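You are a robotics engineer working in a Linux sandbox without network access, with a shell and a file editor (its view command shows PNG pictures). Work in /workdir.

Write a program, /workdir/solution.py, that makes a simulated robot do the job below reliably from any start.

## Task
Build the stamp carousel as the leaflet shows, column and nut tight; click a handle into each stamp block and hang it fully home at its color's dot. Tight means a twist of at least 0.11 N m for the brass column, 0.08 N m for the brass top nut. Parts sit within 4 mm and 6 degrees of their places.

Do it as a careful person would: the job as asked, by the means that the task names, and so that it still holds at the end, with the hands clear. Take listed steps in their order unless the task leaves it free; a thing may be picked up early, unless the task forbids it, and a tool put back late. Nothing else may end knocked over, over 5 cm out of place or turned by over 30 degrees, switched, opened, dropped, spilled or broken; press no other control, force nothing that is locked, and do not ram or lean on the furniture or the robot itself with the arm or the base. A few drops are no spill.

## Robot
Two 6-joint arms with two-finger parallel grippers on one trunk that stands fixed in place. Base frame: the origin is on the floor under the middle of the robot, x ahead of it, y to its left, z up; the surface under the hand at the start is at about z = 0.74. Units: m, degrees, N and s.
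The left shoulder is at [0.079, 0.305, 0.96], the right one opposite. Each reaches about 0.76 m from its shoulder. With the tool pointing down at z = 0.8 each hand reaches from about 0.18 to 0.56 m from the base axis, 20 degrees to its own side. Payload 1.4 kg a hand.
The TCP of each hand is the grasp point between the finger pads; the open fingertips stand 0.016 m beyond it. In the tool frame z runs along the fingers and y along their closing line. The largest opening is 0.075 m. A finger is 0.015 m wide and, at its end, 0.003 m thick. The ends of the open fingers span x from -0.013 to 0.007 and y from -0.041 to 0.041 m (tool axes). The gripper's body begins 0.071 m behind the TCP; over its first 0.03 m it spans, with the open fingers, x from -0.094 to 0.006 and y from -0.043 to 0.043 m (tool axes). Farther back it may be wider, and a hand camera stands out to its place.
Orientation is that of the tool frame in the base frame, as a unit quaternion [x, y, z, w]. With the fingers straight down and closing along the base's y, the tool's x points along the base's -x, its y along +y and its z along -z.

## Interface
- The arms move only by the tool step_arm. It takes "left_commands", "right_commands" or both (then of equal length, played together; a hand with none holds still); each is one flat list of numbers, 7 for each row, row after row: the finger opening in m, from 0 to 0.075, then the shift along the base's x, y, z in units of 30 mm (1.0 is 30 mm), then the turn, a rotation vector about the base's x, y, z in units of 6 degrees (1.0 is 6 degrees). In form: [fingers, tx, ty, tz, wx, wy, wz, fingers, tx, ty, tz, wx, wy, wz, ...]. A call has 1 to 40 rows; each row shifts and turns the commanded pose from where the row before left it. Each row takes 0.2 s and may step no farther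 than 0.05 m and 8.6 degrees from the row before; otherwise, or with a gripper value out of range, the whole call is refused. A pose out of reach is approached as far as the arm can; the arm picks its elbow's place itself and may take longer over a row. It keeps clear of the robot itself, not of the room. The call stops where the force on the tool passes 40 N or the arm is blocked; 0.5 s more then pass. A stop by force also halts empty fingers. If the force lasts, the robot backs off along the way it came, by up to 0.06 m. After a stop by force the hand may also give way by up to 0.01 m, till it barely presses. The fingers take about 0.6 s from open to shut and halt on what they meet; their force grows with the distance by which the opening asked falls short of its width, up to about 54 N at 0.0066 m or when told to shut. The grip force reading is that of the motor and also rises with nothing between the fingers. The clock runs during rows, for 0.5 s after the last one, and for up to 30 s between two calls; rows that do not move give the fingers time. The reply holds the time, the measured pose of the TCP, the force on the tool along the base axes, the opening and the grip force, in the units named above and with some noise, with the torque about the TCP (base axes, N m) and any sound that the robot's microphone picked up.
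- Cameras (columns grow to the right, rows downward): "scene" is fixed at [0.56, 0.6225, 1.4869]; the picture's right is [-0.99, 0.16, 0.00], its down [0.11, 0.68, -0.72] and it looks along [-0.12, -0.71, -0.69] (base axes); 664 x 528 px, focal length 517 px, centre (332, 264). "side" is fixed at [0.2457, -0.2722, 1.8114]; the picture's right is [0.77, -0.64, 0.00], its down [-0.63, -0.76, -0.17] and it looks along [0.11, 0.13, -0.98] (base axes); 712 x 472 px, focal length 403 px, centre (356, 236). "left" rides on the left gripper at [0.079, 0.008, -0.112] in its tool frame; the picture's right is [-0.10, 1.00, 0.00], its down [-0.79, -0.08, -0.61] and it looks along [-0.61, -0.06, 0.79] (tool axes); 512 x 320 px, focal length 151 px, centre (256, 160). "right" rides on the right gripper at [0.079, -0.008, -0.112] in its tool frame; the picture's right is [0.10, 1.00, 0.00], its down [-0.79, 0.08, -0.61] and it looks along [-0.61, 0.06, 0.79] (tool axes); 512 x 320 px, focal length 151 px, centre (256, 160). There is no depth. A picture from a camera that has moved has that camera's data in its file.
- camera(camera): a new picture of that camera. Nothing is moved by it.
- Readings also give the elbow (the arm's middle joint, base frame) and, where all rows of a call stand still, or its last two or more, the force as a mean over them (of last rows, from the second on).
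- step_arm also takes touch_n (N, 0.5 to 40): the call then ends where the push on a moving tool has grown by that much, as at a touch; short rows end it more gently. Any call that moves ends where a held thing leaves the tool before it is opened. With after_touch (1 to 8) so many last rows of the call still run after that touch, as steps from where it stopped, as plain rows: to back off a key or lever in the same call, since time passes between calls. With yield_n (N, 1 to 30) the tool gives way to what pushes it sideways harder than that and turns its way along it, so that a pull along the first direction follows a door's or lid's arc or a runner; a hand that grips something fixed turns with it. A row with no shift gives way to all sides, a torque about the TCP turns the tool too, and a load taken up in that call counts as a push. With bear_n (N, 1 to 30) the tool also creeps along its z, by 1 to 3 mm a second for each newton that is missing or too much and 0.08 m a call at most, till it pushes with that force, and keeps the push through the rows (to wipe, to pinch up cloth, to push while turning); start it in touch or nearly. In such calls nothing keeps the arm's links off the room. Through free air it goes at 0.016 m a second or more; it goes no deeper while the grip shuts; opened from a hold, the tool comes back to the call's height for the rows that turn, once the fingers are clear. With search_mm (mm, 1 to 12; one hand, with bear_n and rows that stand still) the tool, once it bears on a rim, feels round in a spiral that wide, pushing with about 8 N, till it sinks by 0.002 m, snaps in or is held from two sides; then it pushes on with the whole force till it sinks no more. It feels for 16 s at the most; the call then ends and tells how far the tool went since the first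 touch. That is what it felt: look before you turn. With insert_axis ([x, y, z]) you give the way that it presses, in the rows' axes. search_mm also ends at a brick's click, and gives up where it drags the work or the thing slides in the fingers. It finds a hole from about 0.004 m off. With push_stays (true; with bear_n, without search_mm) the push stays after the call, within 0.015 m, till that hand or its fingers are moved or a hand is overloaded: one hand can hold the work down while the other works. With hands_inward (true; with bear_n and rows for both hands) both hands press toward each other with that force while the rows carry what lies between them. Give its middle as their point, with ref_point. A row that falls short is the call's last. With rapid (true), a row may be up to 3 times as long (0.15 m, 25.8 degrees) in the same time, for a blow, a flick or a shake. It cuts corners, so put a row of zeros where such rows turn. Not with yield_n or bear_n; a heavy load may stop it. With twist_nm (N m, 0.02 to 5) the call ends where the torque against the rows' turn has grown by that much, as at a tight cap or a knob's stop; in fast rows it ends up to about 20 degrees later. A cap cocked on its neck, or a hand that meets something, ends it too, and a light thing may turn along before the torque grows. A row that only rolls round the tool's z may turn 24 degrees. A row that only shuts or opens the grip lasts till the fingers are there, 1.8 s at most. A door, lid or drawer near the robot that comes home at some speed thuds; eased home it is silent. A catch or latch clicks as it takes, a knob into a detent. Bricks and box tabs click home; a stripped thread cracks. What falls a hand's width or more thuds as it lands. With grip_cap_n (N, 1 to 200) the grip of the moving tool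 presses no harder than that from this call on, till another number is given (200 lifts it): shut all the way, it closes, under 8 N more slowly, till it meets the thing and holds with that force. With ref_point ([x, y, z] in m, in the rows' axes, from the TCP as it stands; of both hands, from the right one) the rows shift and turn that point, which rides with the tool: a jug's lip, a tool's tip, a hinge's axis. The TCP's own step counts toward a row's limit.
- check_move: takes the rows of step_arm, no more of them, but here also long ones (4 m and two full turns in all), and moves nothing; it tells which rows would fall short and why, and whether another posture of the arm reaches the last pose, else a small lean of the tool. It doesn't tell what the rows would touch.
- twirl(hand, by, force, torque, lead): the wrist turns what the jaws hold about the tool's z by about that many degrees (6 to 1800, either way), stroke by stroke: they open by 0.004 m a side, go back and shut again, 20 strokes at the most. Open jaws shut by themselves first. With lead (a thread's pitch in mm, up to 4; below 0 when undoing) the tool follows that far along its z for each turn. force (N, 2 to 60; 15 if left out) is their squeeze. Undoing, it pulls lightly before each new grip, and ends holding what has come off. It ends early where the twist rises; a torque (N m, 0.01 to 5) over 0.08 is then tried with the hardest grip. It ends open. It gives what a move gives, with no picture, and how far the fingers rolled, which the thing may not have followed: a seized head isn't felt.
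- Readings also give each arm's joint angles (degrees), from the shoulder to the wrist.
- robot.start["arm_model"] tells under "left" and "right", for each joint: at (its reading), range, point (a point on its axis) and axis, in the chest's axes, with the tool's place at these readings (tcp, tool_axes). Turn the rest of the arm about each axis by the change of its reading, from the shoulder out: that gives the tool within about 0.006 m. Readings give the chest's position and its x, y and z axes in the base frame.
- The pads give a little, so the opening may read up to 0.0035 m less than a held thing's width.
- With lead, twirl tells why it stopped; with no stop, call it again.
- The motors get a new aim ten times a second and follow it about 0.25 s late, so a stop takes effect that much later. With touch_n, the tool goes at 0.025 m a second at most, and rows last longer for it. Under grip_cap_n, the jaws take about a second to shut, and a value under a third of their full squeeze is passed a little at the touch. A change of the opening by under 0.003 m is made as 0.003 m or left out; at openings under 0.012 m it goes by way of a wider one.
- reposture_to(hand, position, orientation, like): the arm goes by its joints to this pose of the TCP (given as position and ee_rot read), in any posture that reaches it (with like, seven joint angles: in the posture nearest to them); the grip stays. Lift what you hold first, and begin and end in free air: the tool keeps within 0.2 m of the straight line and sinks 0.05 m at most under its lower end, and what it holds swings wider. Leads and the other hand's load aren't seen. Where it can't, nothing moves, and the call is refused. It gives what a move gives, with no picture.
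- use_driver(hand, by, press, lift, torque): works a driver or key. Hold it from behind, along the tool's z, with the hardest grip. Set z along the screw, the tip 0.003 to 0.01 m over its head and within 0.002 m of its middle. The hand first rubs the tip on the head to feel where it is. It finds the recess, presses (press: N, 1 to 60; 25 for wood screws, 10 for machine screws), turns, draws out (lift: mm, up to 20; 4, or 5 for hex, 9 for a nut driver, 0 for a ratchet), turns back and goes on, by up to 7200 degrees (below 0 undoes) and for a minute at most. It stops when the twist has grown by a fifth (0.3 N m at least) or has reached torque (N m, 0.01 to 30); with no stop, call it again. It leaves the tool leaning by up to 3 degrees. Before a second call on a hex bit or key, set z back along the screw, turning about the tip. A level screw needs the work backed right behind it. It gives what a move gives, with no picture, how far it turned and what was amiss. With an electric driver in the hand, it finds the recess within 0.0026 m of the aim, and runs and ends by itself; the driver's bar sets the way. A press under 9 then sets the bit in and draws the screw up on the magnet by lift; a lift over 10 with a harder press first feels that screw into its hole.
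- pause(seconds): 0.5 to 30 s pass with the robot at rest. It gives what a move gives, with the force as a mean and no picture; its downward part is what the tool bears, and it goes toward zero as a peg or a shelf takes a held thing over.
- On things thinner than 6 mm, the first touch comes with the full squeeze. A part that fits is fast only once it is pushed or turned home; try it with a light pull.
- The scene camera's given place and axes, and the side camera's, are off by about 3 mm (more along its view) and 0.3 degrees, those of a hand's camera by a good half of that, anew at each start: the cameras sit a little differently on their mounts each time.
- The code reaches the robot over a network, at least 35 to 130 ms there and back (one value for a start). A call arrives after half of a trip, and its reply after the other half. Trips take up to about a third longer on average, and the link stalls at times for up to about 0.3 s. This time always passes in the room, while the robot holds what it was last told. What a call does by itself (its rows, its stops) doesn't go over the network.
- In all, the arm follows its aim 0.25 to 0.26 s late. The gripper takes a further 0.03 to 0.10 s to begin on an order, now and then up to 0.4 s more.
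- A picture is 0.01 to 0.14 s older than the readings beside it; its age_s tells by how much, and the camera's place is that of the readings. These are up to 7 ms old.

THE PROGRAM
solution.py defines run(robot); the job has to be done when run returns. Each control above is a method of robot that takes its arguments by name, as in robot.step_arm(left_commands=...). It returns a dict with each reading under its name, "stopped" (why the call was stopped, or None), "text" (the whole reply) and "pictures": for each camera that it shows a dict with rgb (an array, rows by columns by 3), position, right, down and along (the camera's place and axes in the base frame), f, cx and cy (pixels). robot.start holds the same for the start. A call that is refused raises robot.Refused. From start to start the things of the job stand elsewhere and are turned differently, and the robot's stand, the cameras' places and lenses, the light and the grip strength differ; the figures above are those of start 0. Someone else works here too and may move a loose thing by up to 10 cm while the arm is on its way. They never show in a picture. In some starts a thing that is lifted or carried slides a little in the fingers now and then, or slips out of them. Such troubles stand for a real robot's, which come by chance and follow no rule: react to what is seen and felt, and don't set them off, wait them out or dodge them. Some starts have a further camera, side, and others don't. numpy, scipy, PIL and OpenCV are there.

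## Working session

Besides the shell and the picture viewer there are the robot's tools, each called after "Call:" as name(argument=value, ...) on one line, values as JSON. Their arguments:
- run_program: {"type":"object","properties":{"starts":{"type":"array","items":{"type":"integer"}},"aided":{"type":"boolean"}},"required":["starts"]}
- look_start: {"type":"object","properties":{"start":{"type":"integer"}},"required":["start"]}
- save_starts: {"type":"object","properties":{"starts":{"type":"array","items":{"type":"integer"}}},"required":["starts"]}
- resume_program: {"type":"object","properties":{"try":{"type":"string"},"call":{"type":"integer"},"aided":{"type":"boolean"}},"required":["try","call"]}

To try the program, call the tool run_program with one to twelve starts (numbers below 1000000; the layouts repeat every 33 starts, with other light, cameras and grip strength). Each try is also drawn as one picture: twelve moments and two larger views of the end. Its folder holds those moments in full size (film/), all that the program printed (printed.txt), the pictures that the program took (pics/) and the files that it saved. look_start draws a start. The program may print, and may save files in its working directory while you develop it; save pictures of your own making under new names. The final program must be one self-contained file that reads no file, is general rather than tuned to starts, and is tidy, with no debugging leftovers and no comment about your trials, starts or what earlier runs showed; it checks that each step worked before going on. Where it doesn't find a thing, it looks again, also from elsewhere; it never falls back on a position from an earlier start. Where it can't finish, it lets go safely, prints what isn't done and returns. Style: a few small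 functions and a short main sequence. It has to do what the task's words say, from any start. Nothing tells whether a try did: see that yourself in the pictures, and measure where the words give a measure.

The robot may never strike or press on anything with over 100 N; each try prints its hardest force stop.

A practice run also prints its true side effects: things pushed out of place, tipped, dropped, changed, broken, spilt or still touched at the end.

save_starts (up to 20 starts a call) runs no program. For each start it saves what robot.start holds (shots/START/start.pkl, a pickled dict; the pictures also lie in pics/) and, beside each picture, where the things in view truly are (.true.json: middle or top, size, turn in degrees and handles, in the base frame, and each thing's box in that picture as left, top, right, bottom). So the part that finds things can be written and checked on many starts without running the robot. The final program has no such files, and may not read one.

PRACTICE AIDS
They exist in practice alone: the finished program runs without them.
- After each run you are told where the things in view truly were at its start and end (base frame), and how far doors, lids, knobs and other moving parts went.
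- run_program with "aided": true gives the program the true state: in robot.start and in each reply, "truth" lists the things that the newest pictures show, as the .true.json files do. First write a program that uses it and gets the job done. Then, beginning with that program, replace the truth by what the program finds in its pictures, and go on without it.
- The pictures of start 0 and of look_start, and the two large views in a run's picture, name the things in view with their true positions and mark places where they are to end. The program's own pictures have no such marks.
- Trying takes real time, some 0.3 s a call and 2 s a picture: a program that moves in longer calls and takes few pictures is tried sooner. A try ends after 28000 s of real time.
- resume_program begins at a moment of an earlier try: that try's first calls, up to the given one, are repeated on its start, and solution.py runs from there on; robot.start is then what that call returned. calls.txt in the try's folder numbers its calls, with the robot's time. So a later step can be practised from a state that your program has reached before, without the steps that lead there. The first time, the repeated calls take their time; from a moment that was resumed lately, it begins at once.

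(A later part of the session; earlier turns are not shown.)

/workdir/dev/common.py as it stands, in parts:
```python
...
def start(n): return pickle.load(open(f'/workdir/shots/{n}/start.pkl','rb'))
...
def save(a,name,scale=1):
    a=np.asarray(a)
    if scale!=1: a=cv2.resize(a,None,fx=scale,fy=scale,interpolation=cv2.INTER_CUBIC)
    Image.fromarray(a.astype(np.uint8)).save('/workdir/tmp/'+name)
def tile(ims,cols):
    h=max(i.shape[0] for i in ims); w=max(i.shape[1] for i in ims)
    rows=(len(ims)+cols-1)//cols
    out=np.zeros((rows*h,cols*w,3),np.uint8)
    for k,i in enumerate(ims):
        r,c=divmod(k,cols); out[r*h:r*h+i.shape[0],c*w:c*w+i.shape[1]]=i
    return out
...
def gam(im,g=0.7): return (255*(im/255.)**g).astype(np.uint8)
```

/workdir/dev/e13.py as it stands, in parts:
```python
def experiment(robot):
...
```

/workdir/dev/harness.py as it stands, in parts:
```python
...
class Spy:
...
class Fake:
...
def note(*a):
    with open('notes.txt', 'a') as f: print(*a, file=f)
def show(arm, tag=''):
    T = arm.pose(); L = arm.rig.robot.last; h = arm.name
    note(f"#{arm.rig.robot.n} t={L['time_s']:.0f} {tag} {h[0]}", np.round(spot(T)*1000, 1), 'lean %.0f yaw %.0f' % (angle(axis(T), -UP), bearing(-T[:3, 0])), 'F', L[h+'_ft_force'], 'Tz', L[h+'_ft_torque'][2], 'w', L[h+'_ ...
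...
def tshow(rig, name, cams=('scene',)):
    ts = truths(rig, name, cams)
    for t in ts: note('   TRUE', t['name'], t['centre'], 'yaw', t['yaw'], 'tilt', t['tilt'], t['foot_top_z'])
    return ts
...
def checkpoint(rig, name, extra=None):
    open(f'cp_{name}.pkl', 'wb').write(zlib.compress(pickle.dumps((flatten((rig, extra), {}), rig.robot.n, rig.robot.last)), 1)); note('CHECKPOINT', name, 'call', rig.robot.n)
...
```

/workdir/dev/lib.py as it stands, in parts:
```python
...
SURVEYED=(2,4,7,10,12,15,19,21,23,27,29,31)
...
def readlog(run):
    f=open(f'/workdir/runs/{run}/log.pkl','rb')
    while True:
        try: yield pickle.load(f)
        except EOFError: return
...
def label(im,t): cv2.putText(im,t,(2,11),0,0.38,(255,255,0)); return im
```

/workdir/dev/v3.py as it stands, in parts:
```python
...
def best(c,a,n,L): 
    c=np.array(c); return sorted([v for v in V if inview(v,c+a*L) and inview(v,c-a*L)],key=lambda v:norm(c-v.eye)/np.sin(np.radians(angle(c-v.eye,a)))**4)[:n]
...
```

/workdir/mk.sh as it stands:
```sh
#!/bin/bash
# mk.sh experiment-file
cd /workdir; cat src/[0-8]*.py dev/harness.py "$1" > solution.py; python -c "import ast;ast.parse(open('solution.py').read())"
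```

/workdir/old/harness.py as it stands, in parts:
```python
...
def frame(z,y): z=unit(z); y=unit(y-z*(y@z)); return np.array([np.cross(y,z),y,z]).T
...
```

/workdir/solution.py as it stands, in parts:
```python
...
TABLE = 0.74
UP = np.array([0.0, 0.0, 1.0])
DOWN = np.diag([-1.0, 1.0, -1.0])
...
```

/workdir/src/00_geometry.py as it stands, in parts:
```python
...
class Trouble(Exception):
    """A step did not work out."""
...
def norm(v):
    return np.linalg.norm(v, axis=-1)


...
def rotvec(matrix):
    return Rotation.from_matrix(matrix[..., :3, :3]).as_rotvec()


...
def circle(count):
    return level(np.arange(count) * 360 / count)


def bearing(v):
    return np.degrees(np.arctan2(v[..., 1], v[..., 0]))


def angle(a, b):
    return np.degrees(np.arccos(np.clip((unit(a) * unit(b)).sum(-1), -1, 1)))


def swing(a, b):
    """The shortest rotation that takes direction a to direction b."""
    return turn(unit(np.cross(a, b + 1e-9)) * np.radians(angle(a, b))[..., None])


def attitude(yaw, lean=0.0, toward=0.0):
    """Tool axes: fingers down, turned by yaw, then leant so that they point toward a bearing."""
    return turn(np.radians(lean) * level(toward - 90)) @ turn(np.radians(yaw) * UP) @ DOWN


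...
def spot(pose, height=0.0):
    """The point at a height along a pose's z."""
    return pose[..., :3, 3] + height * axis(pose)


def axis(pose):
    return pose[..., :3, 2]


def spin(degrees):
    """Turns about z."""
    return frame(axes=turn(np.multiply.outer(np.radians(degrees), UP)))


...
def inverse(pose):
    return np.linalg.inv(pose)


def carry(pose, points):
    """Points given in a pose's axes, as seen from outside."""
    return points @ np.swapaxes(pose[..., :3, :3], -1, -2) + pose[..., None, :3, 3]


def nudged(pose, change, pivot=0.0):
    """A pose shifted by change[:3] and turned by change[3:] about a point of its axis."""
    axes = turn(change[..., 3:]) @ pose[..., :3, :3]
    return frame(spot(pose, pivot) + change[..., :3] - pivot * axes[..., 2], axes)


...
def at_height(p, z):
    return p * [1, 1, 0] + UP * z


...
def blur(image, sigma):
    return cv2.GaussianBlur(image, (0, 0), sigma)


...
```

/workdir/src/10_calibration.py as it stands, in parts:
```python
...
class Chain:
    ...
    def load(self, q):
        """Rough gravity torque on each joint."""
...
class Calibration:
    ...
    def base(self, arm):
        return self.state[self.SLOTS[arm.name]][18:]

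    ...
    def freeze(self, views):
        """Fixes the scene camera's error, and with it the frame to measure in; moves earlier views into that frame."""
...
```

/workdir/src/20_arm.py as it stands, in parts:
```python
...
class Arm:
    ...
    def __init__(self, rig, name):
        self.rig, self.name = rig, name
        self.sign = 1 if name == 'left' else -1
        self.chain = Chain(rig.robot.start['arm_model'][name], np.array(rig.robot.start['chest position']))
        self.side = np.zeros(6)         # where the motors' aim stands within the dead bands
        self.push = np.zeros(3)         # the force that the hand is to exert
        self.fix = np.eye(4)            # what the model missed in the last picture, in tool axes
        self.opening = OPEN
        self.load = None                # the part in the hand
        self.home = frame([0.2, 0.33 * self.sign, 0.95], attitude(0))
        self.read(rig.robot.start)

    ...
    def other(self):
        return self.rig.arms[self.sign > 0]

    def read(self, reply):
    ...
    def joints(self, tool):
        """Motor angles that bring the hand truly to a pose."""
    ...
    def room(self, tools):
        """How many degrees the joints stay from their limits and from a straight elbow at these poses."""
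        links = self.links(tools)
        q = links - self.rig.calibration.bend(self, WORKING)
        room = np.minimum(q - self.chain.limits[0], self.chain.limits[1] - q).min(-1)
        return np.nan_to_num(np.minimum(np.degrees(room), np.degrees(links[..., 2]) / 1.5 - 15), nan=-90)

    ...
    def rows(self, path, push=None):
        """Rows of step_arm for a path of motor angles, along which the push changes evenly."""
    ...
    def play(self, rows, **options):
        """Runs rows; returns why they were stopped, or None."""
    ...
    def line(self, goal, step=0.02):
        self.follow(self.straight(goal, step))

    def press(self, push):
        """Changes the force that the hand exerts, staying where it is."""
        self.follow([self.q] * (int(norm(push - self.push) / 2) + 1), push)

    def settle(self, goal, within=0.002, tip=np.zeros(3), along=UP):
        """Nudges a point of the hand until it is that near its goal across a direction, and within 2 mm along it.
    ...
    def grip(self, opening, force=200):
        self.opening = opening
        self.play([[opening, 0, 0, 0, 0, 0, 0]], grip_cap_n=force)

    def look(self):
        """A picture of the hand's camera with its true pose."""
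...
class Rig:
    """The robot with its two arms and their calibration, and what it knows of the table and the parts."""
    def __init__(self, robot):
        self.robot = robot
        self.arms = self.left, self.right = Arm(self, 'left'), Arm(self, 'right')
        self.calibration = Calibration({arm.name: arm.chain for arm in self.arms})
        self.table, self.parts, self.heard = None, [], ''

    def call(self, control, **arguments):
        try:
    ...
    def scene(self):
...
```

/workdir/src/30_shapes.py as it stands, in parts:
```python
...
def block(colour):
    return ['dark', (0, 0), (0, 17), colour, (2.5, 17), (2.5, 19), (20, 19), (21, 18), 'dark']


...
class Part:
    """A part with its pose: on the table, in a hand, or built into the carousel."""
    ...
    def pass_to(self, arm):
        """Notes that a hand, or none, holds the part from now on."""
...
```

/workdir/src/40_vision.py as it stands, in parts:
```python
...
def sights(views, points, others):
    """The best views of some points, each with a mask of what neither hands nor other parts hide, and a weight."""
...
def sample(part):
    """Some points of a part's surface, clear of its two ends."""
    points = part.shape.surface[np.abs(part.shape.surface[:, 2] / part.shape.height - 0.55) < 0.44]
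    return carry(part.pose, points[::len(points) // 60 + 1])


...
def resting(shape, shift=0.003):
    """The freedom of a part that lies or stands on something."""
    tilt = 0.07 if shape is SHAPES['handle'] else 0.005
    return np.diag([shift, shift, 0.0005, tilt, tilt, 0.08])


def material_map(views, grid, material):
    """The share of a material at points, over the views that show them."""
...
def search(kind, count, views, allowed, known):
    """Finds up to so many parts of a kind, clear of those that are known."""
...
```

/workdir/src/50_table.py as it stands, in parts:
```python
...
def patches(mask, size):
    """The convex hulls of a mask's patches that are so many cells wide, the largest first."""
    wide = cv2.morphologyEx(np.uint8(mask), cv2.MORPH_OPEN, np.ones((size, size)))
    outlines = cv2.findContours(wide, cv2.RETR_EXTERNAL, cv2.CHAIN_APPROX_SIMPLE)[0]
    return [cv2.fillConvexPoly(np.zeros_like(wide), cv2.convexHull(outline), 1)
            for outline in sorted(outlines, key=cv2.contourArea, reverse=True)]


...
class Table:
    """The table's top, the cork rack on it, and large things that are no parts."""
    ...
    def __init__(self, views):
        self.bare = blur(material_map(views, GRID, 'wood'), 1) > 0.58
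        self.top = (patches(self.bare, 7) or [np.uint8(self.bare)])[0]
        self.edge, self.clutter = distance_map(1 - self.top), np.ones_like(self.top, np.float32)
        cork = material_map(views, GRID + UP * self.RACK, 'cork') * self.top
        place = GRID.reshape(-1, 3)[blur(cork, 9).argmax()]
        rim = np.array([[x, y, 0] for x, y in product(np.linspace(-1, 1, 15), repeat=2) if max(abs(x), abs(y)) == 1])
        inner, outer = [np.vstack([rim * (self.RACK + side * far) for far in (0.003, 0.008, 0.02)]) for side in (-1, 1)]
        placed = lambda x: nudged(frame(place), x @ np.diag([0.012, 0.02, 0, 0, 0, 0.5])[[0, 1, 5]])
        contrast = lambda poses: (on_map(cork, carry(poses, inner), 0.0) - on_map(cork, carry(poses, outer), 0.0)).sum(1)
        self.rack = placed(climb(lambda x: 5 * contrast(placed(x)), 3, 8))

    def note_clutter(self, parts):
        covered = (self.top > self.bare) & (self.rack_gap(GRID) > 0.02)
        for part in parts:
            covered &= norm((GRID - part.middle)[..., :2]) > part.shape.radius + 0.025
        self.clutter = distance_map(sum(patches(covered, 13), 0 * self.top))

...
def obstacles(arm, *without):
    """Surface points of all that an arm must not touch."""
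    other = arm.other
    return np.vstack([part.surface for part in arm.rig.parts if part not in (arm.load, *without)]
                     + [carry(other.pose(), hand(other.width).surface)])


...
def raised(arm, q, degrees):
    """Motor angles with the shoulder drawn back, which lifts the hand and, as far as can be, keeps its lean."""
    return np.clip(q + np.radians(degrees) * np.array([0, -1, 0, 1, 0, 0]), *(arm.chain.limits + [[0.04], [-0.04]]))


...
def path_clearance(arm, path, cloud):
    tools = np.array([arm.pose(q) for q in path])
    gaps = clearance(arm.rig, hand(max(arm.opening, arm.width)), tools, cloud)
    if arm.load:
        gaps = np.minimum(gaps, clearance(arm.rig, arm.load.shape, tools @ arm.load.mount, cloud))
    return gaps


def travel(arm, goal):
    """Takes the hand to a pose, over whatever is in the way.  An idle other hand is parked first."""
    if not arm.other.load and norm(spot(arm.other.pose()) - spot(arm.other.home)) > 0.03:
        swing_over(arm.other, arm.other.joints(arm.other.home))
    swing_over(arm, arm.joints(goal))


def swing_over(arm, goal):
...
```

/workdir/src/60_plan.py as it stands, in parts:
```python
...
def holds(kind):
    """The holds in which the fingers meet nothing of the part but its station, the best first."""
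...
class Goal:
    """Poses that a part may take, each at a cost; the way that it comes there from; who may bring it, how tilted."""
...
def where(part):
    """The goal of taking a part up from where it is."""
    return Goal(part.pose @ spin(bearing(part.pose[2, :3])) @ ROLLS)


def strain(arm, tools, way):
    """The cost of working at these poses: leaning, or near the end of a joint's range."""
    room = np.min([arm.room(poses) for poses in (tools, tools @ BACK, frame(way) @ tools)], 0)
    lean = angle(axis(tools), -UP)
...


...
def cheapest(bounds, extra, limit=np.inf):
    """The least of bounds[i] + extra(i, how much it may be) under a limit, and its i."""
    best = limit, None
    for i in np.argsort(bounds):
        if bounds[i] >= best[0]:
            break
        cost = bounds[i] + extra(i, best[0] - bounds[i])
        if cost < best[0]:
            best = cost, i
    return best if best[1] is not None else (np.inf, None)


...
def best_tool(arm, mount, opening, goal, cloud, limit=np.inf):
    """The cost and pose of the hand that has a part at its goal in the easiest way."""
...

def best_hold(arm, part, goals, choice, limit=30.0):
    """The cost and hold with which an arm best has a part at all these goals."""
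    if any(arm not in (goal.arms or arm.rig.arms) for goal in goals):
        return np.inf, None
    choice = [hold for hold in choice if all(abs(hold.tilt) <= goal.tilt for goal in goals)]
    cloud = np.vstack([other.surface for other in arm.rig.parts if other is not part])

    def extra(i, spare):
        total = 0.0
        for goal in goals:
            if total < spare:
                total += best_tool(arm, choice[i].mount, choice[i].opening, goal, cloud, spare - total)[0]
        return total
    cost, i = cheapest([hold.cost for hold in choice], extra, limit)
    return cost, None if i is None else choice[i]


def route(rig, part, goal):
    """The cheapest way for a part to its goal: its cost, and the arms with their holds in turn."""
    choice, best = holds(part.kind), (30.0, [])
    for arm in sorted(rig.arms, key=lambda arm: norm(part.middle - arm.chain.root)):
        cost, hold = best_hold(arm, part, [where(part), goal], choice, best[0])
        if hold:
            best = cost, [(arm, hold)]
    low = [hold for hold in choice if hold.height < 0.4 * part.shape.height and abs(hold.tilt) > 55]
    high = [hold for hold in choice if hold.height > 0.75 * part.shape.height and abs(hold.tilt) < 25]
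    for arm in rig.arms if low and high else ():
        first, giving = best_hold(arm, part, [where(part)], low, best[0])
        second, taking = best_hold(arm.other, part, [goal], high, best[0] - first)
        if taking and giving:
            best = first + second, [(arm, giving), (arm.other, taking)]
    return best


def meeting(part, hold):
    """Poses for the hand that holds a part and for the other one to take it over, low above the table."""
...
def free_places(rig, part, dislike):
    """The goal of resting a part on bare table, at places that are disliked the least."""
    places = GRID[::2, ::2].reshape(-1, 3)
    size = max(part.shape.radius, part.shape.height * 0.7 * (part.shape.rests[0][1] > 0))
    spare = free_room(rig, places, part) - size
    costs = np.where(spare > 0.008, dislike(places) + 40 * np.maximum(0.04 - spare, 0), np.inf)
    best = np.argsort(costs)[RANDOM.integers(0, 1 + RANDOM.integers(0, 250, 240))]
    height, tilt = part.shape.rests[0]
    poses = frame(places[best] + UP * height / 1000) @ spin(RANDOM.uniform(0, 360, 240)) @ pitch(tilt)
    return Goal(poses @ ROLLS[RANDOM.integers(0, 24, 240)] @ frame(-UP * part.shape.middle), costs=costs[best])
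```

View /workdir/tmp/d1.png

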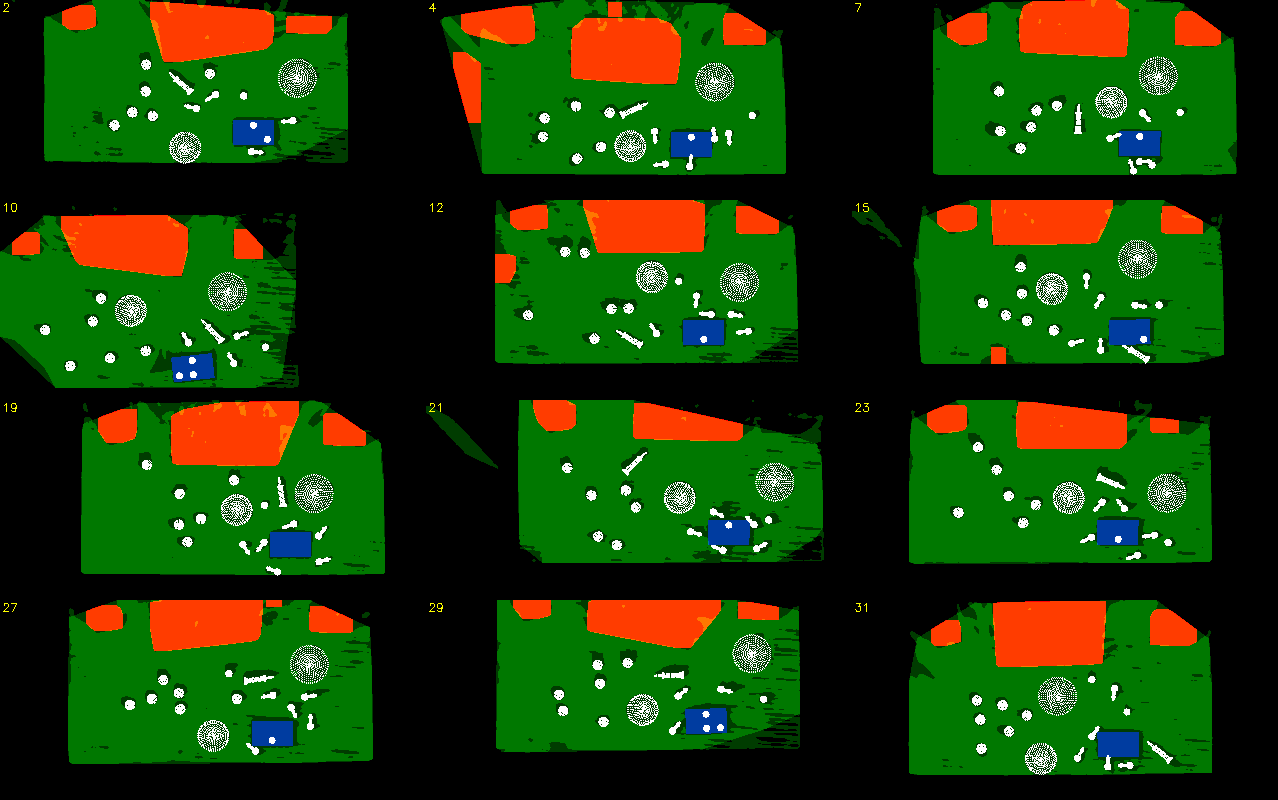

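```bash
cd /workdir; python - <<'E'
p='/workdir/src/50_table.py'; s=open(p).read()
s=s.replace("self.bare = blur(material_map(views, GRID, 'wood'), 1) > 0.58","self.bare = blur(material_map(views, GRID, 'wood') + material_map(views, GRID, 'cork'), 1) > 0.62")
s=s.replace("for outline in sorted(outlines, key=cv2.contourArea, reverse=True)]","for outline in sorted(outlines, key=cv2.contourArea, reverse=True) if cv2.contourArea(outline) > 400]")
s=s.replace("The convex hulls of a mask's patches that","The convex hulls of a mask's large patches that")
open(p,'w').write(s)
E
cat > src/70_skills.py <<'E'


# ---------------------------------------------------------------- looking at parts

OUTLOOKS = [([0.31, 0.30, 0.91], (0, 15, 0)), ([0.50, 0.33, 0.90], (35, 22, 0)),
            ([0.50, 0.08, 0.90], (-15, 28, -25)), ([0.33, 0.05, 0.90], (-70, 10, -40))]       # for the left hand


def look_round(arm, stray):
    """Pictures of the table from several sides, each from up to so far off the usual place."""
    views = []
    for place, (yaw, lean, toward) in OUTLOOKS:
        tool = frame(np.multiply(place, [1, arm.sign, 1]), attitude(yaw * arm.sign, lean, toward * arm.sign))
        q = arm.joints(tool) + stray * RANDOM.uniform(-1, 1, 6) * [1, 0, 0, 0, 1, 3]
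        free = [q for q in [raised(arm, q, up) for up in (0, 5, 10, 20)] if path_clearance(arm, [q], obstacles(arm)) > 0.03]
        if free:
            travel(arm, arm.pose(free[0]))
            views.append(arm.look())
    return views


def survey(rig):
    """Looks over the table with all cameras and finds the loose parts anew."""
    first = rig.table is None
    if first:
        park(rig)
        rig.scene()
    views = [view for arm in rig.arms for view in look_round(arm, 0.0 if first else 0.15)]
    park(rig)
    if first:
        rig.calibration.freeze(views)
    views.append(rig.scene())
    rig.table = rig.table or Table(views)
    rig.parts = [part for part in rig.parts if part.built]
    for kind in SHAPES:
        count = rig.stock.count(kind) - len(parts(rig, kind))
        rig.parts += search(kind, count, views, rig.table.top, rig.parts) if count else []
    if first:
        rig.table.note_clutter(rig.parts)


def parts(rig, kind):
    return [part for part in rig.parts if part.kind == kind]


def the(rig, kind):
    if not parts(rig, kind):
        raise Trouble(f'the {kind} is not to be seen')
    return parts(rig, kind)[0]


def gripped(part):
    """The freedom of a part between the pads."""
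    tool = part.holder.pose()
    shifts, turns = tool[:3, :3].T * [[0.002], [0.001], [0.002]], tool[:3, :3].T * [[0.008], [0.035], [0.008]]
    return np.block([[shifts, 0 * shifts], [np.cross(turns, part.middle - carry(tool, PAD[None])), turns]])


def measure(rig, part, views):
    """Fits a part's pose to new pictures; returns how it has changed."""
    before, others = part.pose, [other for other in rig.parts if other is not part]
    freedom = gripped(part) if part.holder else resting(part.shape)
    pose, part.score = fit(part.shape, before, sights(views, sample(part), others), freedom)
    if part.score < 0.3:
        raise Trouble(f'the {part.kind} is not where it should be')
    part.pose = pose
    return pose @ inverse(before)


# ---------------------------------------------------------------- taking parts up and putting them down

WEIGHT = {'foot': 11.5, 'column': 2.1, 'wheel': 1.0, 'nut': 0.8}


def park(rig):
    for arm in rig.arms:
        swing_over(arm, arm.joints(arm.home))


def reach(arm, tool, within=0.001, tip=PAD, step=0.01):
    """Moves straight to a pose and makes sure of being there."""
    arm.line(tool, step)
    if not arm.settle(tool, within, tip):
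        raise Trouble(f'something is in the way of the {arm.name} hand')


def grasp(arm, part, hold, tool):
    """Closes the hand on a part, having measured it from a little way off."""
    arm.opening = hold.opening
    travel(arm, tool @ BACK)
    tool = measure(arm.rig, part, [eye.look() for eye in (arm, part.holder) if eye]) @ tool
    arm.line(tool @ frame(-UP * 0.025))
    reach(arm, tool @ frame(-UP * 0.02), 0.002)
    reach(arm, tool, step=0.006)
    arm.grip(0)
    if not -0.004 < arm.width - hold.width < 0.002:
        raise Trouble(f'the {arm.name} hand missed the {part.kind}')
    part.pass_to(arm)
    centring = np.r_[-spot(part.mount, hold.height) * [0, 1, 0], rotvec(swing(axis(part.mount), axis(part.mount) * [1, 0, 1]))]
    part.mount, arm.hold = nudged(part.mount, centring, hold.height), hold


def withdraw(arm):
    """Opens the hand and draws it back along its fingers."""
    arm.press(0 * UP)
    arm.grip(arm.hold.opening)
    if arm.load:
        arm.load.pass_to(None)
    arm.line(arm.pose() @ BACK, 0.01)


def pick(arm, part, hold):
    grasp(arm, part, hold, best_tool(arm, hold.mount, hold.opening, where(part), obstacles(arm, part))[1])
    lifted = frame(LIFT) @ arm.pose()
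    arm.press(UP * WEIGHT.get(part.kind, 0.0))
    arm.line(lifted, 0.008)
    measure(arm.rig, part, [arm.look()])


def hand_over(part, hold):
    giver = part.holder
    gives, takes = meeting(part, hold)
    travel(giver, gives)
    grasp(giver.other, part, hold, part.pose @ inverse(gives @ part.mount) @ takes)
    giver.other.press(UP * WEIGHT.get(part.kind, 0.0))
    withdraw(giver)


def fetch(rig, part, goal):
    """Gets a part into a hand that can bring it to a goal, if need be by way of a handier place."""
    cost, steps = route(rig, part, goal)
    if cost > 11 and goal.tilt < 180 or not steps:
        nearer = free_places(rig, part, partial(remoteness, goal.arms or rig.arms))
        if route(rig, part, nearer)[1]:
            move(rig, part, nearer)
            cost, steps = route(rig, part, goal)
    if not steps:
        raise Trouble(f'no hand can take the {part.kind} where it belongs')
    pick(steps[0][0], part, steps[0][1])
    if steps[1:]:
        hand_over(part, steps[1][1])
    return part.holder


def remoteness(arms, places):
    """How awkward places are for these arms."""
    spans = np.array([norm((places - arm.chain.root)[..., :2]) for arm in arms])
    return (np.maximum(spans - 0.44, 0) ** 2 + np.maximum(0.3 - spans, 0) ** 2).sum(0) / 0.06 ** 2


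def bring(arm, goal):
    """Carries the held part to where its way to the goal begins; returns the part's pose at the goal."""
    part = arm.load
    tool = best_tool(arm, part.mount, arm.hold.opening, goal, obstacles(arm))[1]
    if tool is None:
        raise Trouble(f'the {arm.name} hand cannot bring the {part.kind} there')
    travel(arm, frame(goal.way) @ tool)
    return tool @ part.mount


def put(arm, goal):
    """Sets the held part down on the table."""
    part, pose = arm.load, bring(arm, goal)
    measure(arm.rig, part, [arm.look()])
    reach(arm, frame(UP * 0.006) @ pose @ inverse(part.mount), 0.003)
    arm.line(frame(-UP * 0.001) @ pose @ inverse(part.mount), 0.003)
    withdraw(arm)
    part.pose = frame(at_height(part.middle, spot(pose, part.shape.middle)[2]) - spot(pose, part.shape.middle)) @ pose
    measure(arm.rig, part, [arm.look()])


def move(rig, part, goal):
    steps = route(rig, part, goal)[1]
    if not steps:
        raise Trouble(f'no hand can move the {part.kind}')
    pick(steps[0][0], part, steps[0][1])
    if steps[1:]:
        hand_over(part, steps[1][1])
    put(part.holder, goal)


# ---------------------------------------------------------------- fitting parts together

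PECKS = np.vstack([np.zeros((1, 3)), 0.0013 * circle(5), 0.0026 * circle(9)])


def on_top(part, height, **demands):
    """The goal of standing on a part's axis."""
    return Goal(frame(spot(part.pose, height)) @ ROLLS, UP * 0.025, **demands)


def seat(arm, base, height, depth):
    """Sets the held part on the peg or hole of a base, trying round about until it sinks in."""
    part, carrying = arm.load, arm.push
    axes = bring(arm, on_top(base, height))[:3, :3]
    for far in (0.012, 0.005):
        view = arm.look()
        measure(arm.rig, part, [view])
        aim_at(arm.rig, base, [view])
        rim = frame(spot(base.pose, height), axes) @ inverse(part.mount)
        reach(arm, frame(UP * far) @ rim, 0.002, spot(part.mount))
    for offset in PECKS:
        reach(arm, frame(offset + UP * 0.003) @ rim, 0.0005, spot(part.mount), 0.004)
        arm.line(frame(offset - UP * 0.002) @ rim, 0.002)
        arm.press(carrying - 4.5 * UP)
        if spot(base.pose, height)[2] - spot(part.pose)[2] > depth:
            return
        arm.press(carrying)
        arm.line(frame(UP * 0.006) @ arm.pose(), 0.004)
    raise Trouble(f'the {part.kind} does not go in')


def aim_at(rig, base, views):
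    """Measures the part that another goes on, and moves all that is built with it."""
    change = measure(rig, base, views)
    for part in rig.parts:
        if part.built and base.built and part is not base:
            part.pose = frame(spot(base.pose) - spot(inverse(change) @ base.pose)) @ part.pose
E
cat > dev/trace.py <<'E'

# ---- tracing
def traced(name, after=None):
    f = globals()[name]
    def g(*a, **k):
        rig = next((x if isinstance(x, Rig) else x.rig if isinstance(x, Arm) else x.holder.rig for x in a if isinstance(x, (Rig, Arm)) or isinstance(x, Part) and x.holder), None)
        t = time.process_time(); head = f"#{rig.robot.n} t={rig.robot.last['time_s']:.0f} {name} " + ' '.join(x.name[0].upper() if isinstance(x, Arm) else x.kind for x in a if isinstance(x, (Arm, Part)))
        if not after: note(head)
        r = f(*a, **k)
        if after: note('  ' + head, after(r, *a, **k), '(%.1fs)' % (time.process_time() - t))
        return r
    globals()[name] = g
def mm(v): return '[' + ' '.join('%.1f' % (x * 1000) for x in v) + ']'
def holdstr(h): return 's%.0f tilt%d at%s o%.0f c%.1f' % (h.height * 1000, h.tilt, mm(spot(h.mount, h.height)[::2]), h.opening * 1000, h.cost)
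def nearest_truth(rig, part):
    c = spot(part.pose, part.shape.height / 2); key = part.kind.replace(' block', ' stamp')
    if 'stamp' in part.kind: c = spot(part.pose, 0.0105)
    ts = [t for t in rig.robot.truth or [] if key in t['name']]
    if not ts: return ''
    t = min(ts, key=lambda t: norm(np.array(t['centre']) - c))
    return 'true-' + mm(c - t['centre']) + ' tilt %.1f/%d' % (angle(axis(part.pose), UP), t['tilt'])
def measured(change, rig, part, views):
    m = part.middle; d = m - carry(inverse(change), m[None])[0]
    s = 'sc %.2f d%s r%.1f ' % (part.score, mm(d), np.degrees(norm(rotvec(change))))
    if part.holder: s += 'in hand %s a%s ' % (mm(spot(part.mount, part.holder.hold.height)), np.round(axis(part.mount), 2))
    else: s += 'at ' + mm(spot(part.pose)) + ' '
    return s + nearest_truth(rig, part)
traced('measure', measured)
traced('route', lambda r, *a: 'cost %.1f ' % r[0] + ' | '.join(arm.name[0].upper() + ' ' + holdstr(h) for arm, h in r[1]))
for _n in ('pick', 'hand_over', 'put', 'seat', 'survey', 'move'): traced(_n)
def snap(rig, name):
    checkpoint(rig, name)
def run(robot):
    try: experiment(robot)
    except Exception: traceback.print_exc(limit=-3, file=sys.stdout); note(traceback.format_exc())
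E
sed -i 's#dev/harness.py "\$1"#dev/harness.py dev/trace.py "$1"#' mk.sh
python - <<'E'
p='/workdir/src/20_arm.py'; s=open(p).read()
s=s.replace("        self.load = None                # the part in the hand\n","        self.load = self.hold = None        # the part in the hand, and how it is held\n")
s=s.replace("""        self.table, self.parts, self.heard = None, [], ''
""","""        self.table, self.parts, self.heard = None, [], ''
        self.stock = ['foot', 'column', 'wheel', 'nut'] + [f'{colour} block' for colour in COLOURS] + ['handle'] * 6
""")
open(p,'w').write(s)
E
cat > dev/p1.py <<'E'
from lib import *
exec(open('/workdir/dev/trace.py').read().split("traced('measure'")[0])
def world(n):
    rig=Rig(Spy(Fake(start(n)))); d,P=pickle.load(open(f'/workdir/tmp/w{n}.pkl','rb')); rig.table=object.__new__(Table); rig.table.__dict__=d
    rig.parts=[Part(k,p) for k,p,s in P]
    for a in rig.arms: a.q=a.joints(a.home)
    return rig
if __name__=='__main__':
    t=time.time(); print({k:len(holds(k)) for k in SHAPES if k.split()[0] not in COLOURS[1:]},time.time()-t)
    for n in [int(a) for a in sys.argv[1:]] or SURVEYED:
        rig=world(n); print('start',n)
        for p in rig.parts:
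            t=time.time()
            if p.kind in('handle','column'): goal=Goal(frame([0.42,0.0,0.81])@ROLLS,tilt=20)
            else: goal=free_places(rig,p,partial(remoteness,rig.arms))
            c,st=route(rig,p,goal)
            if c>7 or len(sys.argv)==2: print('  ',p.kind,p.middle,'%.1f'%c,' | '.join(a.name[0]+' '+holdstr(h) for a,h in st),'%.1fs'%(time.time()-t))
E
cd dev; python p1.py 2
```

```text
{'foot': 17, 'wheel': 71, 'red stamp': 366, 'red block': 252, 'column': 193, 'nut': 252, 'handle': 740} 1.9193503856658936
start 2
   foot [0.357 0.061 0.746] 3.8 l s26 tilt0 at[-4.0 14.0] o27 c3.7 0.5s
   wheel [ 0.635 -0.387  0.743] 12.9 r s15 tilt30 at[-4.0 8.0] o46 c1.2 1.2s
   red block [0.689 0.217 0.751] 5.4 l s13 tilt40 at[-4.0 11.0] o58 c2.2 3.7s
   orange block [0.447 0.344 0.751] 1.6 l s13 tilt0 at[-4.0 8.0] o58 c1.4 4.6s
   yellow block [ 0.653 -0.037  0.749] 5.9 r s13 tilt40 at[-1.0 11.0] o58 c2.8 1.5s
   green block [0.582 0.22  0.751] 2.8 l s13 tilt0 at[-4.0 8.0] o58 c1.4 4.6s
   blue block [0.484 0.191 0.75 ] 1.9 l s13 tilt0 at[-4.0 8.0] o58 c1.4 1.9s
   purple block [0.499 0.273 0.751] 1.6 l s13 tilt0 at[-4.0 8.0] o58 c1.4 4.2s
   column [0.606 0.069 0.754] 6.0 l s37 tilt-90 at[-4.0 11.0] o38 c2.1 | r s99 tilt20 at[-4.0 5.0] o28 c1.0 0.6s
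   nut [ 0.564 -0.173  0.752] 3.8 r s9 tilt0 at[-4.0 11.0] o46 c2.4 4.0s
   handle [ 0.341 -0.204  0.752] 3.6 r s11 tilt90 at[-8.0 8.0] o32 c1.2 | l s47 tilt10 at[-4.0 5.0] o41 c1.1 1.0s
   handle [0.513 0.017 0.752] 3.3 l s11 tilt-105 at[-4.0 11.0] o32 c1.1 | r s47 tilt10 at[-4.0 5.0] o41 c1.1 0.4s
   handle [ 0.57  -0.061  0.752] 3.5 l s11 tilt120 at[-4.0 11.0] o32 c1.2 | r s47 tilt10 at[-4.0 5.0] o41 c1.1 0.8s
   handle [ 0.39  -0.268  0.792] 1.3 r s47 tilt10 at[-4.0 5.0] o41 c1.1 0.1s
   handle [ 0.447 -0.212  0.793] 1.3 r s47 tilt10 at[-4.0 5.0] o41 c1.1 0.1s
   handle [ 0.465 -0.37   0.752] 2.8 r s11 tilt90 at[-4.0 11.0] o32 c1.1 | l s47 tilt10 at[-4.0 5.0] o41 c1.1 0.7s
```

```bash
cd /workdir; python - <<'E'
p='/workdir/src/60_plan.py'; s=open(p).read()
a=s.index('def best_hold'); b=s.index('def route')
s=s[:a]+'''def best_hold(arm, part, goals, choice, limit):
    """The cost and hold with which an arm best has a part at all these goals."""
    choice = [hold for hold in choice if all(abs(hold.tilt) <= goal.tilt for goal in goals)]
    if not choice or any(arm not in (goal.arms or arm.rig.arms) for goal in goals):
        return np.inf, None
    cloud = np.vstack([other.surface for other in arm.rig.parts if other is not part])
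    tools = goals[0].poses @ inverse(np.array([hold.mount for hold in choice]))[:, None]
    least = strain(arm, tools, goals[0].way).min(1) + sum(np.min(goal.costs) for goal in goals)

    def extra(i, spare):
        total = -least[i]
        for goal in goals:
            if total < spare:
                total += best_tool(arm, choice[i].mount, choice[i].opening, goal, cloud, spare - total)[0]
        return total
    cost, i = cheapest([hold.cost for hold in choice] + least, extra, limit)
    return cost, None if i is None else choice[i]


'''+s[b:]
s=s.replace("        if bounds[i] >= best[0]:\n","        if bounds[i] >= best[0] - 0.2:\n")
s=s.replace("costs=costs[best])","costs=costs[best] - min(costs.min(), 99))")
open(p,'w').write(s)
E
cd dev; python p1.py 2 | cut -c1-150; python p1.py
```

```text
{'foot': 17, 'wheel': 71, 'red stamp': 366, 'red block': 252, 'column': 193, 'nut': 252, 'handle': 740} 1.5479636192321777
start 2
   foot [0.357 0.061 0.746] 3.7 l s26 tilt0 at[-4.0 14.0] o27 c3.7 0.3s
   wheel [ 0.635 -0.387  0.743] 4.2 r s15 tilt30 at[-4.0 8.0] o46 c1.2 0.4s
   red block [0.689 0.217 0.751] 5.2 l s13 tilt40 at[-4.0 11.0] o58 c2.2 2.0s
   orange block [0.447 0.344 0.751] 1.4 l s13 tilt0 at[-4.0 8.0] o58 c1.4 2.2s
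   yellow block [ 0.653 -0.037  0.749] 5.7 r s13 tilt40 at[-1.0 11.0] o58 c2.8 1.0s
   green block [0.582 0.22  0.751] 2.6 l s13 tilt0 at[-4.0 8.0] o58 c1.4 2.3s
   blue block [0.484 0.191 0.75 ] 1.7 l s13 tilt0 at[-4.0 8.0] o58 c1.4 0.6s
   purple block [0.499 0.273 0.751] 1.4 l s13 tilt0 at[-4.0 8.0] o58 c1.4 2.1s
   column [0.606 0.069 0.754] 6.0 l s37 tilt-90 at[-4.0 11.0] o38 c2.1 | r s99 tilt20 at[-4.0 5.0] o28 c1.0 0.3s
   nut [ 0.564 -0.173  0.752] 3.7 r s9 tilt0 at[-4.0 11.0] o46 c2.4 3.1s
   handle [ 0.341 -0.204  0.752] 3.6 r s11 tilt90 at[-8.0 8.0] o32 c1.2 | l s47 tilt10 at[-4.0 5.0] o41 c1.1 0.5s
   handle [0.513 0.017 0.752] 3.3 l s11 tilt105 at[-4.0 11.0] o32 c1.1 | r s47 tilt10 at[-4.0 5.0] o41 c1.1 0.2s
   handle [ 0.57  -0.061  0.752] 3.5 l s11 tilt120 at[-4.0 11.0] o32 c1.2 | r s47 tilt10 at[-4.0 5.0] o41 c1.1 0.5s
   handle [ 0.39  -0.268  0.792] 1.3 r s47 tilt10 at[-4.0 5.0] o41 c1.1 0.2s
   handle [ 0.447 -0.212  0.793] 1.3 r s47 tilt10 at[-4.0 5.0] o41 c1.1 0.2s
   handle [ 0.465 -0.37   0.752] 2.8 r s11 tilt90 at[-4.0 11.0] o32 c1.1 | l s47 tilt10 at[-4.0 5.0] o41 c1.1 0.2s
{'foot': 17, 'wheel': 71, 'red stamp': 366, 'red block': 252, 'column': 193, 'nut': 252, 'handle': 740} 2.0037479400634766
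start 2
start 4
   handle [ 0.392 -0.353  0.753] 30.0  0.5s
start 7
   handle [ 0.301 -0.348  0.753] 9.9 r s22 tilt105 at[-1.0 14.0] o18 c5.6 | l s47 tilt10 at[-4.0 5.0] o41 c1.1 1.7s
   handle [ 0.394 -0.23   0.753] 7.4 r s22 tilt120 at[-1.0 11.0] o26 c3.2 | l s47 tilt10 at[-4.0 5.0] o41 c1.1 2.7s
start 10
start 12
   red block [0.736 0.167 0.75 ] 7.8 l s13 tilt53 at[-1.0 11.0] o58 c3.0 0.3sTraceback (most recent call last):
  File "/workdir/dev/p1.py", line 16, in <module>
    c,st=route(rig,p,goal)
         ~~~~~^^^^^^^^^^^^
  File "/workdir/src/60_plan.py", line 118, in route
    cost, hold = best_hold(arm, part, [where(part), goal], choice, best[0])
                 ~~~~~~~~~^^^^^^^^^^^^^^^^^^^^^^^^^^^^^^^^^^^^^^^^^^^^^^^^^
  File "/workdir/src/60_plan.py", line 110, in best_hold
    cost, i = cheapest([hold.cost for hold in choice] + least, extra, limit)
              ~~~~~~~~^^^^^^^^^^^^^^^^^^^^^^^^^^^^^^^^^^^^^^^^^^^^^^^^^^^^^^
  File "/workdir/src/60_plan.py", line 73, in cheapest
    cost = bounds[i] + extra(i, best[0] - bounds[i])
                       ~~~~~^^^^^^^^^^^^^^^^^^^^^^^^
  File "/workdir/src/60_plan.py", line 108, in extra
    total += best_tool(arm, choice[i].mount, choice[i].opening, goal, cloud, spare - total)[0]
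             ~~~~~~~~~^^^^^^^^^^^^^^^^^^^^^^^^^^^^^^^^^^^^^^^^^^^^^^^^^^^^^^^^^^^^^^^^^^^^^
  File "/workdir/src/60_plan.py", line 91, in best_tool
    cost, i = cheapest(bounds + goal.costs, lambda i, _: crowding(work_clearance(arm, opening, tools[i], goal.way, cloud)), limit)
              ~~~~~~~~^^^^^^^^^^^^^^^^^^^^^^^^^^^^^^^^^^^^^^^^^^^^^^^^^^^^^^^^^^^^^^^^^^^^^^^^^^^^^^^^^^^^^^^^^^^^^^^^^^^^^^^^^^^^
  File "/workdir/src/60_plan.py", line 73, in cheapest
    cost = bounds[i] + extra(i, best[0] - bounds[i])
                       ~~~~~^^^^^^^^^^^^^^^^^^^^^^^^
  File "/workdir/src/60_plan.py", line 91, in <lambda>
    cost, i = cheapest(bounds + goal.costs, lambda i, _: crowding(work_clearance(arm, opening, tools[i], goal.way, cloud)), limit)
                                                                  ~~~~~~~~~~~~~~^^^^^^^^^^^^^^^^^^^^^^^^^^^^^^^^^^^^^^^^^
  File "/workdir/src/60_plan.py", line 81, in work_clearance
    return clearance(arm.rig, hand(opening), poses, cloud[norm(cloud - spot(tool, -0.1)) < 0.27]).min()
           ~~~~~~~~~^^^^^^^^^^^^^^^^^^^^^^^^^^^^^^^^^^^^^^^^^^^^^^^^^^^^^^^^^^^^^^^^^^^^^^^^^^^^^
  File "/workdir/src/50_table.py", line 62, in clearance
    return np.minimum(gaps.min(-1), solid.gap(carry(inverse(poses), cloud)).min(-1))
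                                    ~~~~~~~~~~~~~~~~~~~~~~~~~~~~~~~~~~~~~~~~~~~^^^^
    return umr_minimum(a, axis, None, out, keepdims, initial, where)
ValueError: zero-size array to reduction operation minimum which has no identity
```

```bash
cd /workdir; sed -i 's/solid.gap(carry(inverse(poses), cloud)).min(-1))/solid.gap(carry(inverse(poses), cloud)).min(-1, initial=1.0))/' src/50_table.py; cd dev; (python p1.py 12 15 19 21 > /tmp/a.txt 2>&1 &); python p1.py 23 27 29 31; sleep 5; cat /tmp/a.txt
cat > ../src/80_job.py <<'E'


# ---------------------------------------------------------------- the job

def roll(arm, centre, axes, degrees, **options):
    """Turns the hand about an upright line through a point of its pads."""
    steps = int(abs(degrees) / 7) + 1
    tools = frame(centre) @ spin(np.linspace(0, degrees, steps + 1)[1:]) @ frame(axes=axes) @ frame(-PAD)
    return arm.play(arm.rows([arm.joints(tool) for tool in tools]), **options)


def stroke_ends(arm, centre):
    """The yaws between which an upright hand can turn clockwise round a point."""
    yaws = bearing(centre - arm.chain.root) + np.arange(115, -116, -5)
    free = yaws[arm.room(frame(centre) @ spin(yaws) @ frame(axes=DOWN) @ frame(-PAD)) > 3]
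    if len(free) < 12:
        raise Trouble(f'the {arm.name} hand has no room to turn')
    return free[0], free[-1]
E
cat > x3.py <<'E'
def experiment(robot):
    rig=Rig(Spy(robot)); survey(rig)
    for p in rig.parts: note(p.kind,mm(p.middle),'%.2f'%p.score,nearest_truth(rig,p))
    snap(rig,'survey')
    L=rig.left; site=np.array([0.41,0.12,TABLE])
    for p in list(rig.parts):
        if 'block' in p.kind and norm((p.middle-site)[:2])<0.13:
            move(rig,p,free_places(rig,p,lambda P:remoteness([L],P)+100*(norm(P-site)<0.17)))
    foot=the(rig,'foot'); move(rig,foot,Goal(frame(site)@ROLLS)); foot.built=True
    snap(rig,'foot')
    col=the(rig,'column'); fetch(rig,col,on_top(foot,0.03,arms=[L],tilt=0)); snap(rig,'held')
    seat(L,foot,0.03,0.0035); show(L,'seated'); tshow(rig,'column'); snap(rig,'seated')
E
cd ..; ./mk.sh dev/x3.py
```

```text
{'foot': 17, 'wheel': 71, 'red stamp': 366, 'red block': 252, 'column': 193, 'nut': 252, 'handle': 740} 1.4721927642822266
start 23
   purple block [0.759 0.298 0.751] 7.9 l s13 tilt53 at[-1.0 11.0] o58 c3.0 0.6s
start 27
   handle [ 0.343 -0.22   0.752] 10.4 r s11 tilt-105 at[-8.0 14.0] o24 c4.8 | l s47 tilt10 at[-4.0 5.0] o41 c1.1 1.2s
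start 29
   wheel [ 0.733 -0.501  0.743] 30.0  0.2s
   yellow block [ 0.697 -0.005  0.75 ] 9.1 l s13 tilt53 at[-1.0 14.0] o58 c3.8 0.3s
start 31
   handle [ 0.402 -0.158  0.753] 30.0  0.4s
{'foot': 17, 'wheel': 71, 'red stamp': 366, 'red block': 252, 'column': 193, 'nut': 252, 'handle': 740} 1.2088589668273926
start 12
   red block [0.736 0.167 0.75 ] 7.8 l s13 tilt53 at[-1.0 11.0] o58 c3.0 0.4s
   purple block [0.74  0.245 0.751] 7.0 l s13 tilt47 at[-4.0 11.0] o58 c2.0 0.8s
start 15
   wheel [ 0.711 -0.34   0.743] 29.4 r s15 tilt40 at[-4.0 11.0] o46 c2.2 0.4s
start 19
start 21
   column [ 0.687 -0.024  0.753] 30.0  0.2s
   handle [ 0.501 -0.347  0.753] 9.1 r s22 tilt105 at[-1.0 14.0] o18 c5.6 | l s47 tilt10 at[-4.0 5.0] o41 c1.1 0.6s
   handle [ 0.347 -0.386  0.752] 30.0  1.2s
```

Call:
run_program(starts=[0], aided=true)

```text
start 0: the program ran to its end; ended at 110 s after 31 calls; force stops 0; side effects: none; picture: runs/020_start0/film.png
truly, at the start (base frame, m): carousel foot middle [0.411, -0.119, 0.755], turned 92.0 degrees; slotted wheel middle [0.576, -0.345, 0.751], turned -180.0 degrees; red stamp block middle [0.566, 0.105, 0.75], turned -48.0 degrees; orange stamp block middle [0.419, 0.223, 0.75], turned -15.0 degrees; yellow stamp block middle [0.485, 0.044, 0.75], turned -45.0 degrees; green stamp block middle [0.326, 0.028, 0.75], turned -67.0 degrees; blue stamp block middle [0.478, 0.119, 0.75], turned -121.0 degrees; purple stamp block middle [0.573, 0.261, 0.75], turned -67.0 degrees; brass column middle [0.581, -0.061, 0.754], turned -106.0 degrees; brass top nut middle [0.39, -0.495, 0.752], turned 110.0 degrees; stamp handle middle [0.279, -0.242, 0.752], turned 129.0 degrees; stamp handle middle [0.354, -0.36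, 0.774], turned -90.0 degrees; stamp handle middle [0.265, -0.362, 0.752], turned -156.0 degrees; stamp handle middle [0.366, -0.22, 0.752], turned 129.0 degrees; stamp handle middle [0.41, -0.36, 0.774], turned -90.0 degrees; stamp handle middle [0.41, -0.415, 0.774], turned -90.0 degrees
truly, at the end (base frame, m): carousel foot middle [0.411, -0.119, 0.755], turned 92.0 degrees; slotted wheel middle [0.576, -0.345, 0.751], turned -180.0 degrees; red stamp block middle [0.566, 0.105, 0.75], turned -48.0 degrees; orange stamp block middle [0.336, 0.193, 0.75], turned -25.0 degrees; yellow stamp block middle [0.485, 0.044, 0.75], turned -45.0 degrees; green stamp block middle [0.326, 0.028, 0.75], turned -67.0 degrees; blue stamp block middle [0.478, 0.119, 0.75], turned -121.0 degrees; purple stamp block middle [0.573, 0.261, 0.75], turned -67.0 degrees; brass column middle [0.581, -0.061, 0.754], turned -106.0 degrees; brass top nut middle [0.39, -0.495, 0.752], turned 110.0 degrees; stamp handle middle [0.279, -0.242, 0.752], turned 129.0 degrees; stamp handle middle [0.354, -0.36, 0.774], turned -90.0 degrees; stamp handle middle [0.265, -0.362, 0.752], turned -156.0 degrees; stamp handle middle [0.366, -0.22, 0.752], turned 129.0 degrees; stamp handle middle [0.41, -0.36, 0.774], turned -90.0 degrees; stamp handle middle [0.41, -0.415, 0.774], turned -90.0 degrees
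Traceback (most recent call last):
  File "solution.py", line 1562, in g
    r = f(*a, **k)
  File "solution.py", line 1366, in pick
    grasp(arm, part, hold, best_tool(arm, hold.mount, hold.opening, where(part), obstacles(arm, part))[1])
    ~~~~~^^^^^^^^^^^^^^^^^^^^^^^^^^^^^^^^^^^^^^^^^^^^^^^^^^^^^^^^^^^^^^^^^^^^^^^^^^^^^^^^^^^^^^^^^^^^^^^^^
  File "solution.py", line 1350, in grasp
    raise Trouble(f'the {arm.name} hand missed the {part.kind}')
<run_path>.Trouble: the left hand missed the orange block
```

```bash
cd /workdir; cat runs/020_start0/notes.txt | cut -c1-200 | head -30; cat > dev/calls.py <<'E'
from lib import *
run,a,b=sys.argv[1],int(sys.argv[2]),int(sys.argv[3]); ims=[]
for i,(nm,k,r) in enumerate(readlog(run)):
    j=i+int(os.environ.get('OFF',0))
    if j>b: break
    if j<a: continue
    if nm=='camera':
        print(j,'camera',k['camera']); ims.append(label(gam(r['pictures'][k['camera']]['rgb']),str(j)))
    elif nm!='start':
        h='left' if 'left_commands' in k or k.get('hand')=='left' else 'right'; c=np.reshape(k.get(h+'_commands',[0]*7),(-1,7))
        print(j,nm[:4],h[0],'n%d'%len(c),'o%.0f'%(c[-1,0]*1e3),'d',np.round(c[:,1:4].sum(0)*30,1),'->',np.round(np.array(r[h+'_position'])*1e3,1),'w%.1f'%(r[h+'_grip_width']*1e3),'F',r[h+'_ft_force'],'Tz',r[h+'_ft_torque'][2],'t%.0f'%r['time_s'],(r['stopped'] or '')[:60],*[l for l in r['text'].split('\n') if l.startswith('heard')])
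if ims: save(tile(ims[-6:],3),'calls.png')
E
cd dev; python calls.py 020_start0 22 31
```

```text
#0 t=0 survey 
foot [409.9 -125.0 747.1] 0.97 true-[-1.0 -6.0 1.1] tilt 0.4/0
wheel [577.1 -354.5 743.6] 0.74 true-[1.1 -9.6 0.6] tilt 0.4/0
red block [566.1 100.0 750.3] 0.88 true-[0.1 -5.0 -0.2] tilt 0.1/0
orange block [417.9 218.5 750.3] 0.83 true-[-1.1 -4.5 -0.2] tilt 0.1/0
yellow block [484.5 38.4 751.0] 0.80 true-[-0.5 -5.6 0.5] tilt 0.1/0
green block [324.7 23.2 751.2] 0.91 true-[-1.3 -4.8 0.7] tilt 0.1/0
blue block [476.8 114.2 750.8] 0.82 true-[-1.2 -4.8 0.3] tilt 0.1/0
purple block [572.7 257.4 750.3] 0.82 true-[-0.3 -3.6 -0.2] tilt 0.0/0
column [585.5 -50.6 754.0] 0.63 true-[0.0 -5.5 -0.4] tilt 91.5/91
nut [393.0 -505.8 750.9] 0.52 true-[3.0 -10.8 -0.1] tilt 0.0/0
handle [409.2 -422.8 793.4] 0.79 true-[-0.6 -7.7 1.9] tilt 0.4/0
handle [269.1 -350.0 753.2] 0.73 true-[-1.6 -4.5 1.2] tilt 90.0/90
handle [352.8 -365.6 793.4] 0.73 true-[-0.5 -6.2 1.9] tilt 3.2/0
handle [409.5 -368.5 793.9] 0.73 true-[-0.5 -8.6 2.4] tilt 0.4/0
handle [288.2 -261.6 753.5] 0.69 true-[-1.9 -6.1 2.3] tilt 92.7/90
handle [375.7 -239.9 753.2] 0.64 true-[-1.0 -6.1 1.4] tilt 90.6/90
CHECKPOINT survey call 23
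#23 t=82 move orange block
  #23 t=82 route orange block cost 1.7 L s13 tilt0 at[-4.0 8.0] o58 c1.4 (0.2s)
#23 t=82 pick L orange block
  #25 t=103 measure orange block sc 0.92 d[1.1 -0.6 -0.3] r0.1 at [418.9 217.9 739.0] true-[-0.1 -5.1 -0.5] tilt 0.1/0 (0.1s)
Traceback (most recent call last):
  File "solution.py", line 1587, in run
    try: experiment(robot)
         ~~~~~~~~~~^^^^^^^
  File "solution.py", line 1596, in experiment
    move(rig,p,free_places(rig,p,lambda P:remoteness([L],P)+100*(norm(P-site)<0.17)))
    ~~~~^^^^^^^^^^^^^^^^^^^^^^^^^^^^^^^^^^^^^^^^^^^^^^^^^^^^^^^^^^^^^^^^^^^^^^^^^^^^^
  File "solution.py", line 1562, in g
22 step r n17 o75 d [-121.9 -273.9   49.7] -> [ 204.6 -321.7  948.6] w74.9 F [2.2, 0.0, 0.5] Tz 0.03 t82 
23 camera scene
24 step l n17 o58 d [ 216.2 -127.5 -141.4] -> [415.7 216.3 818.7] w58.1 F [-2.3, 0.9, 0.0] Tz -0.02 t103 
25 camera left
26 step l n2 o58 d [ -6.   -2.2 -32. ] -> [415.  212.6 789.2] w58.1 F [0.4, -0.9, 1.3] Tz 0.02 t105 
27 step l n1 o58 d [ 1.3  3.7 -4.6] -> [413.  215.3 782.6] w58.1 F [-0.7, 0.4, 0.3] Tz 0.0 t106 
28 step l n1 o58 d [ 7.4 -3.9  9.9] -> [414.8 214.  783.7] w58.1 F [0.1, 1.0, -0.1] Tz -0.04 t106 
29 step l n4 o58 d [ -4.1   1.1 -27. ] -> [418.4 212.9 766.5] w58.1 F [-0.2, -0.4, 0.6] Tz 0.01 t108 
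30 step l n1 o58 d [-4.   2.6  0.3] -> [415.9 214.1 766.4] w58.1 F [-0.6, -0.4, 0.6] Tz 0.01 t108 
31 step l n1 o0 d [0. 0. 0.] -> [413.4 215.  765. ] w0.0 F [-1.3, -0.5, -0.7] Tz 0.02 t110 
```

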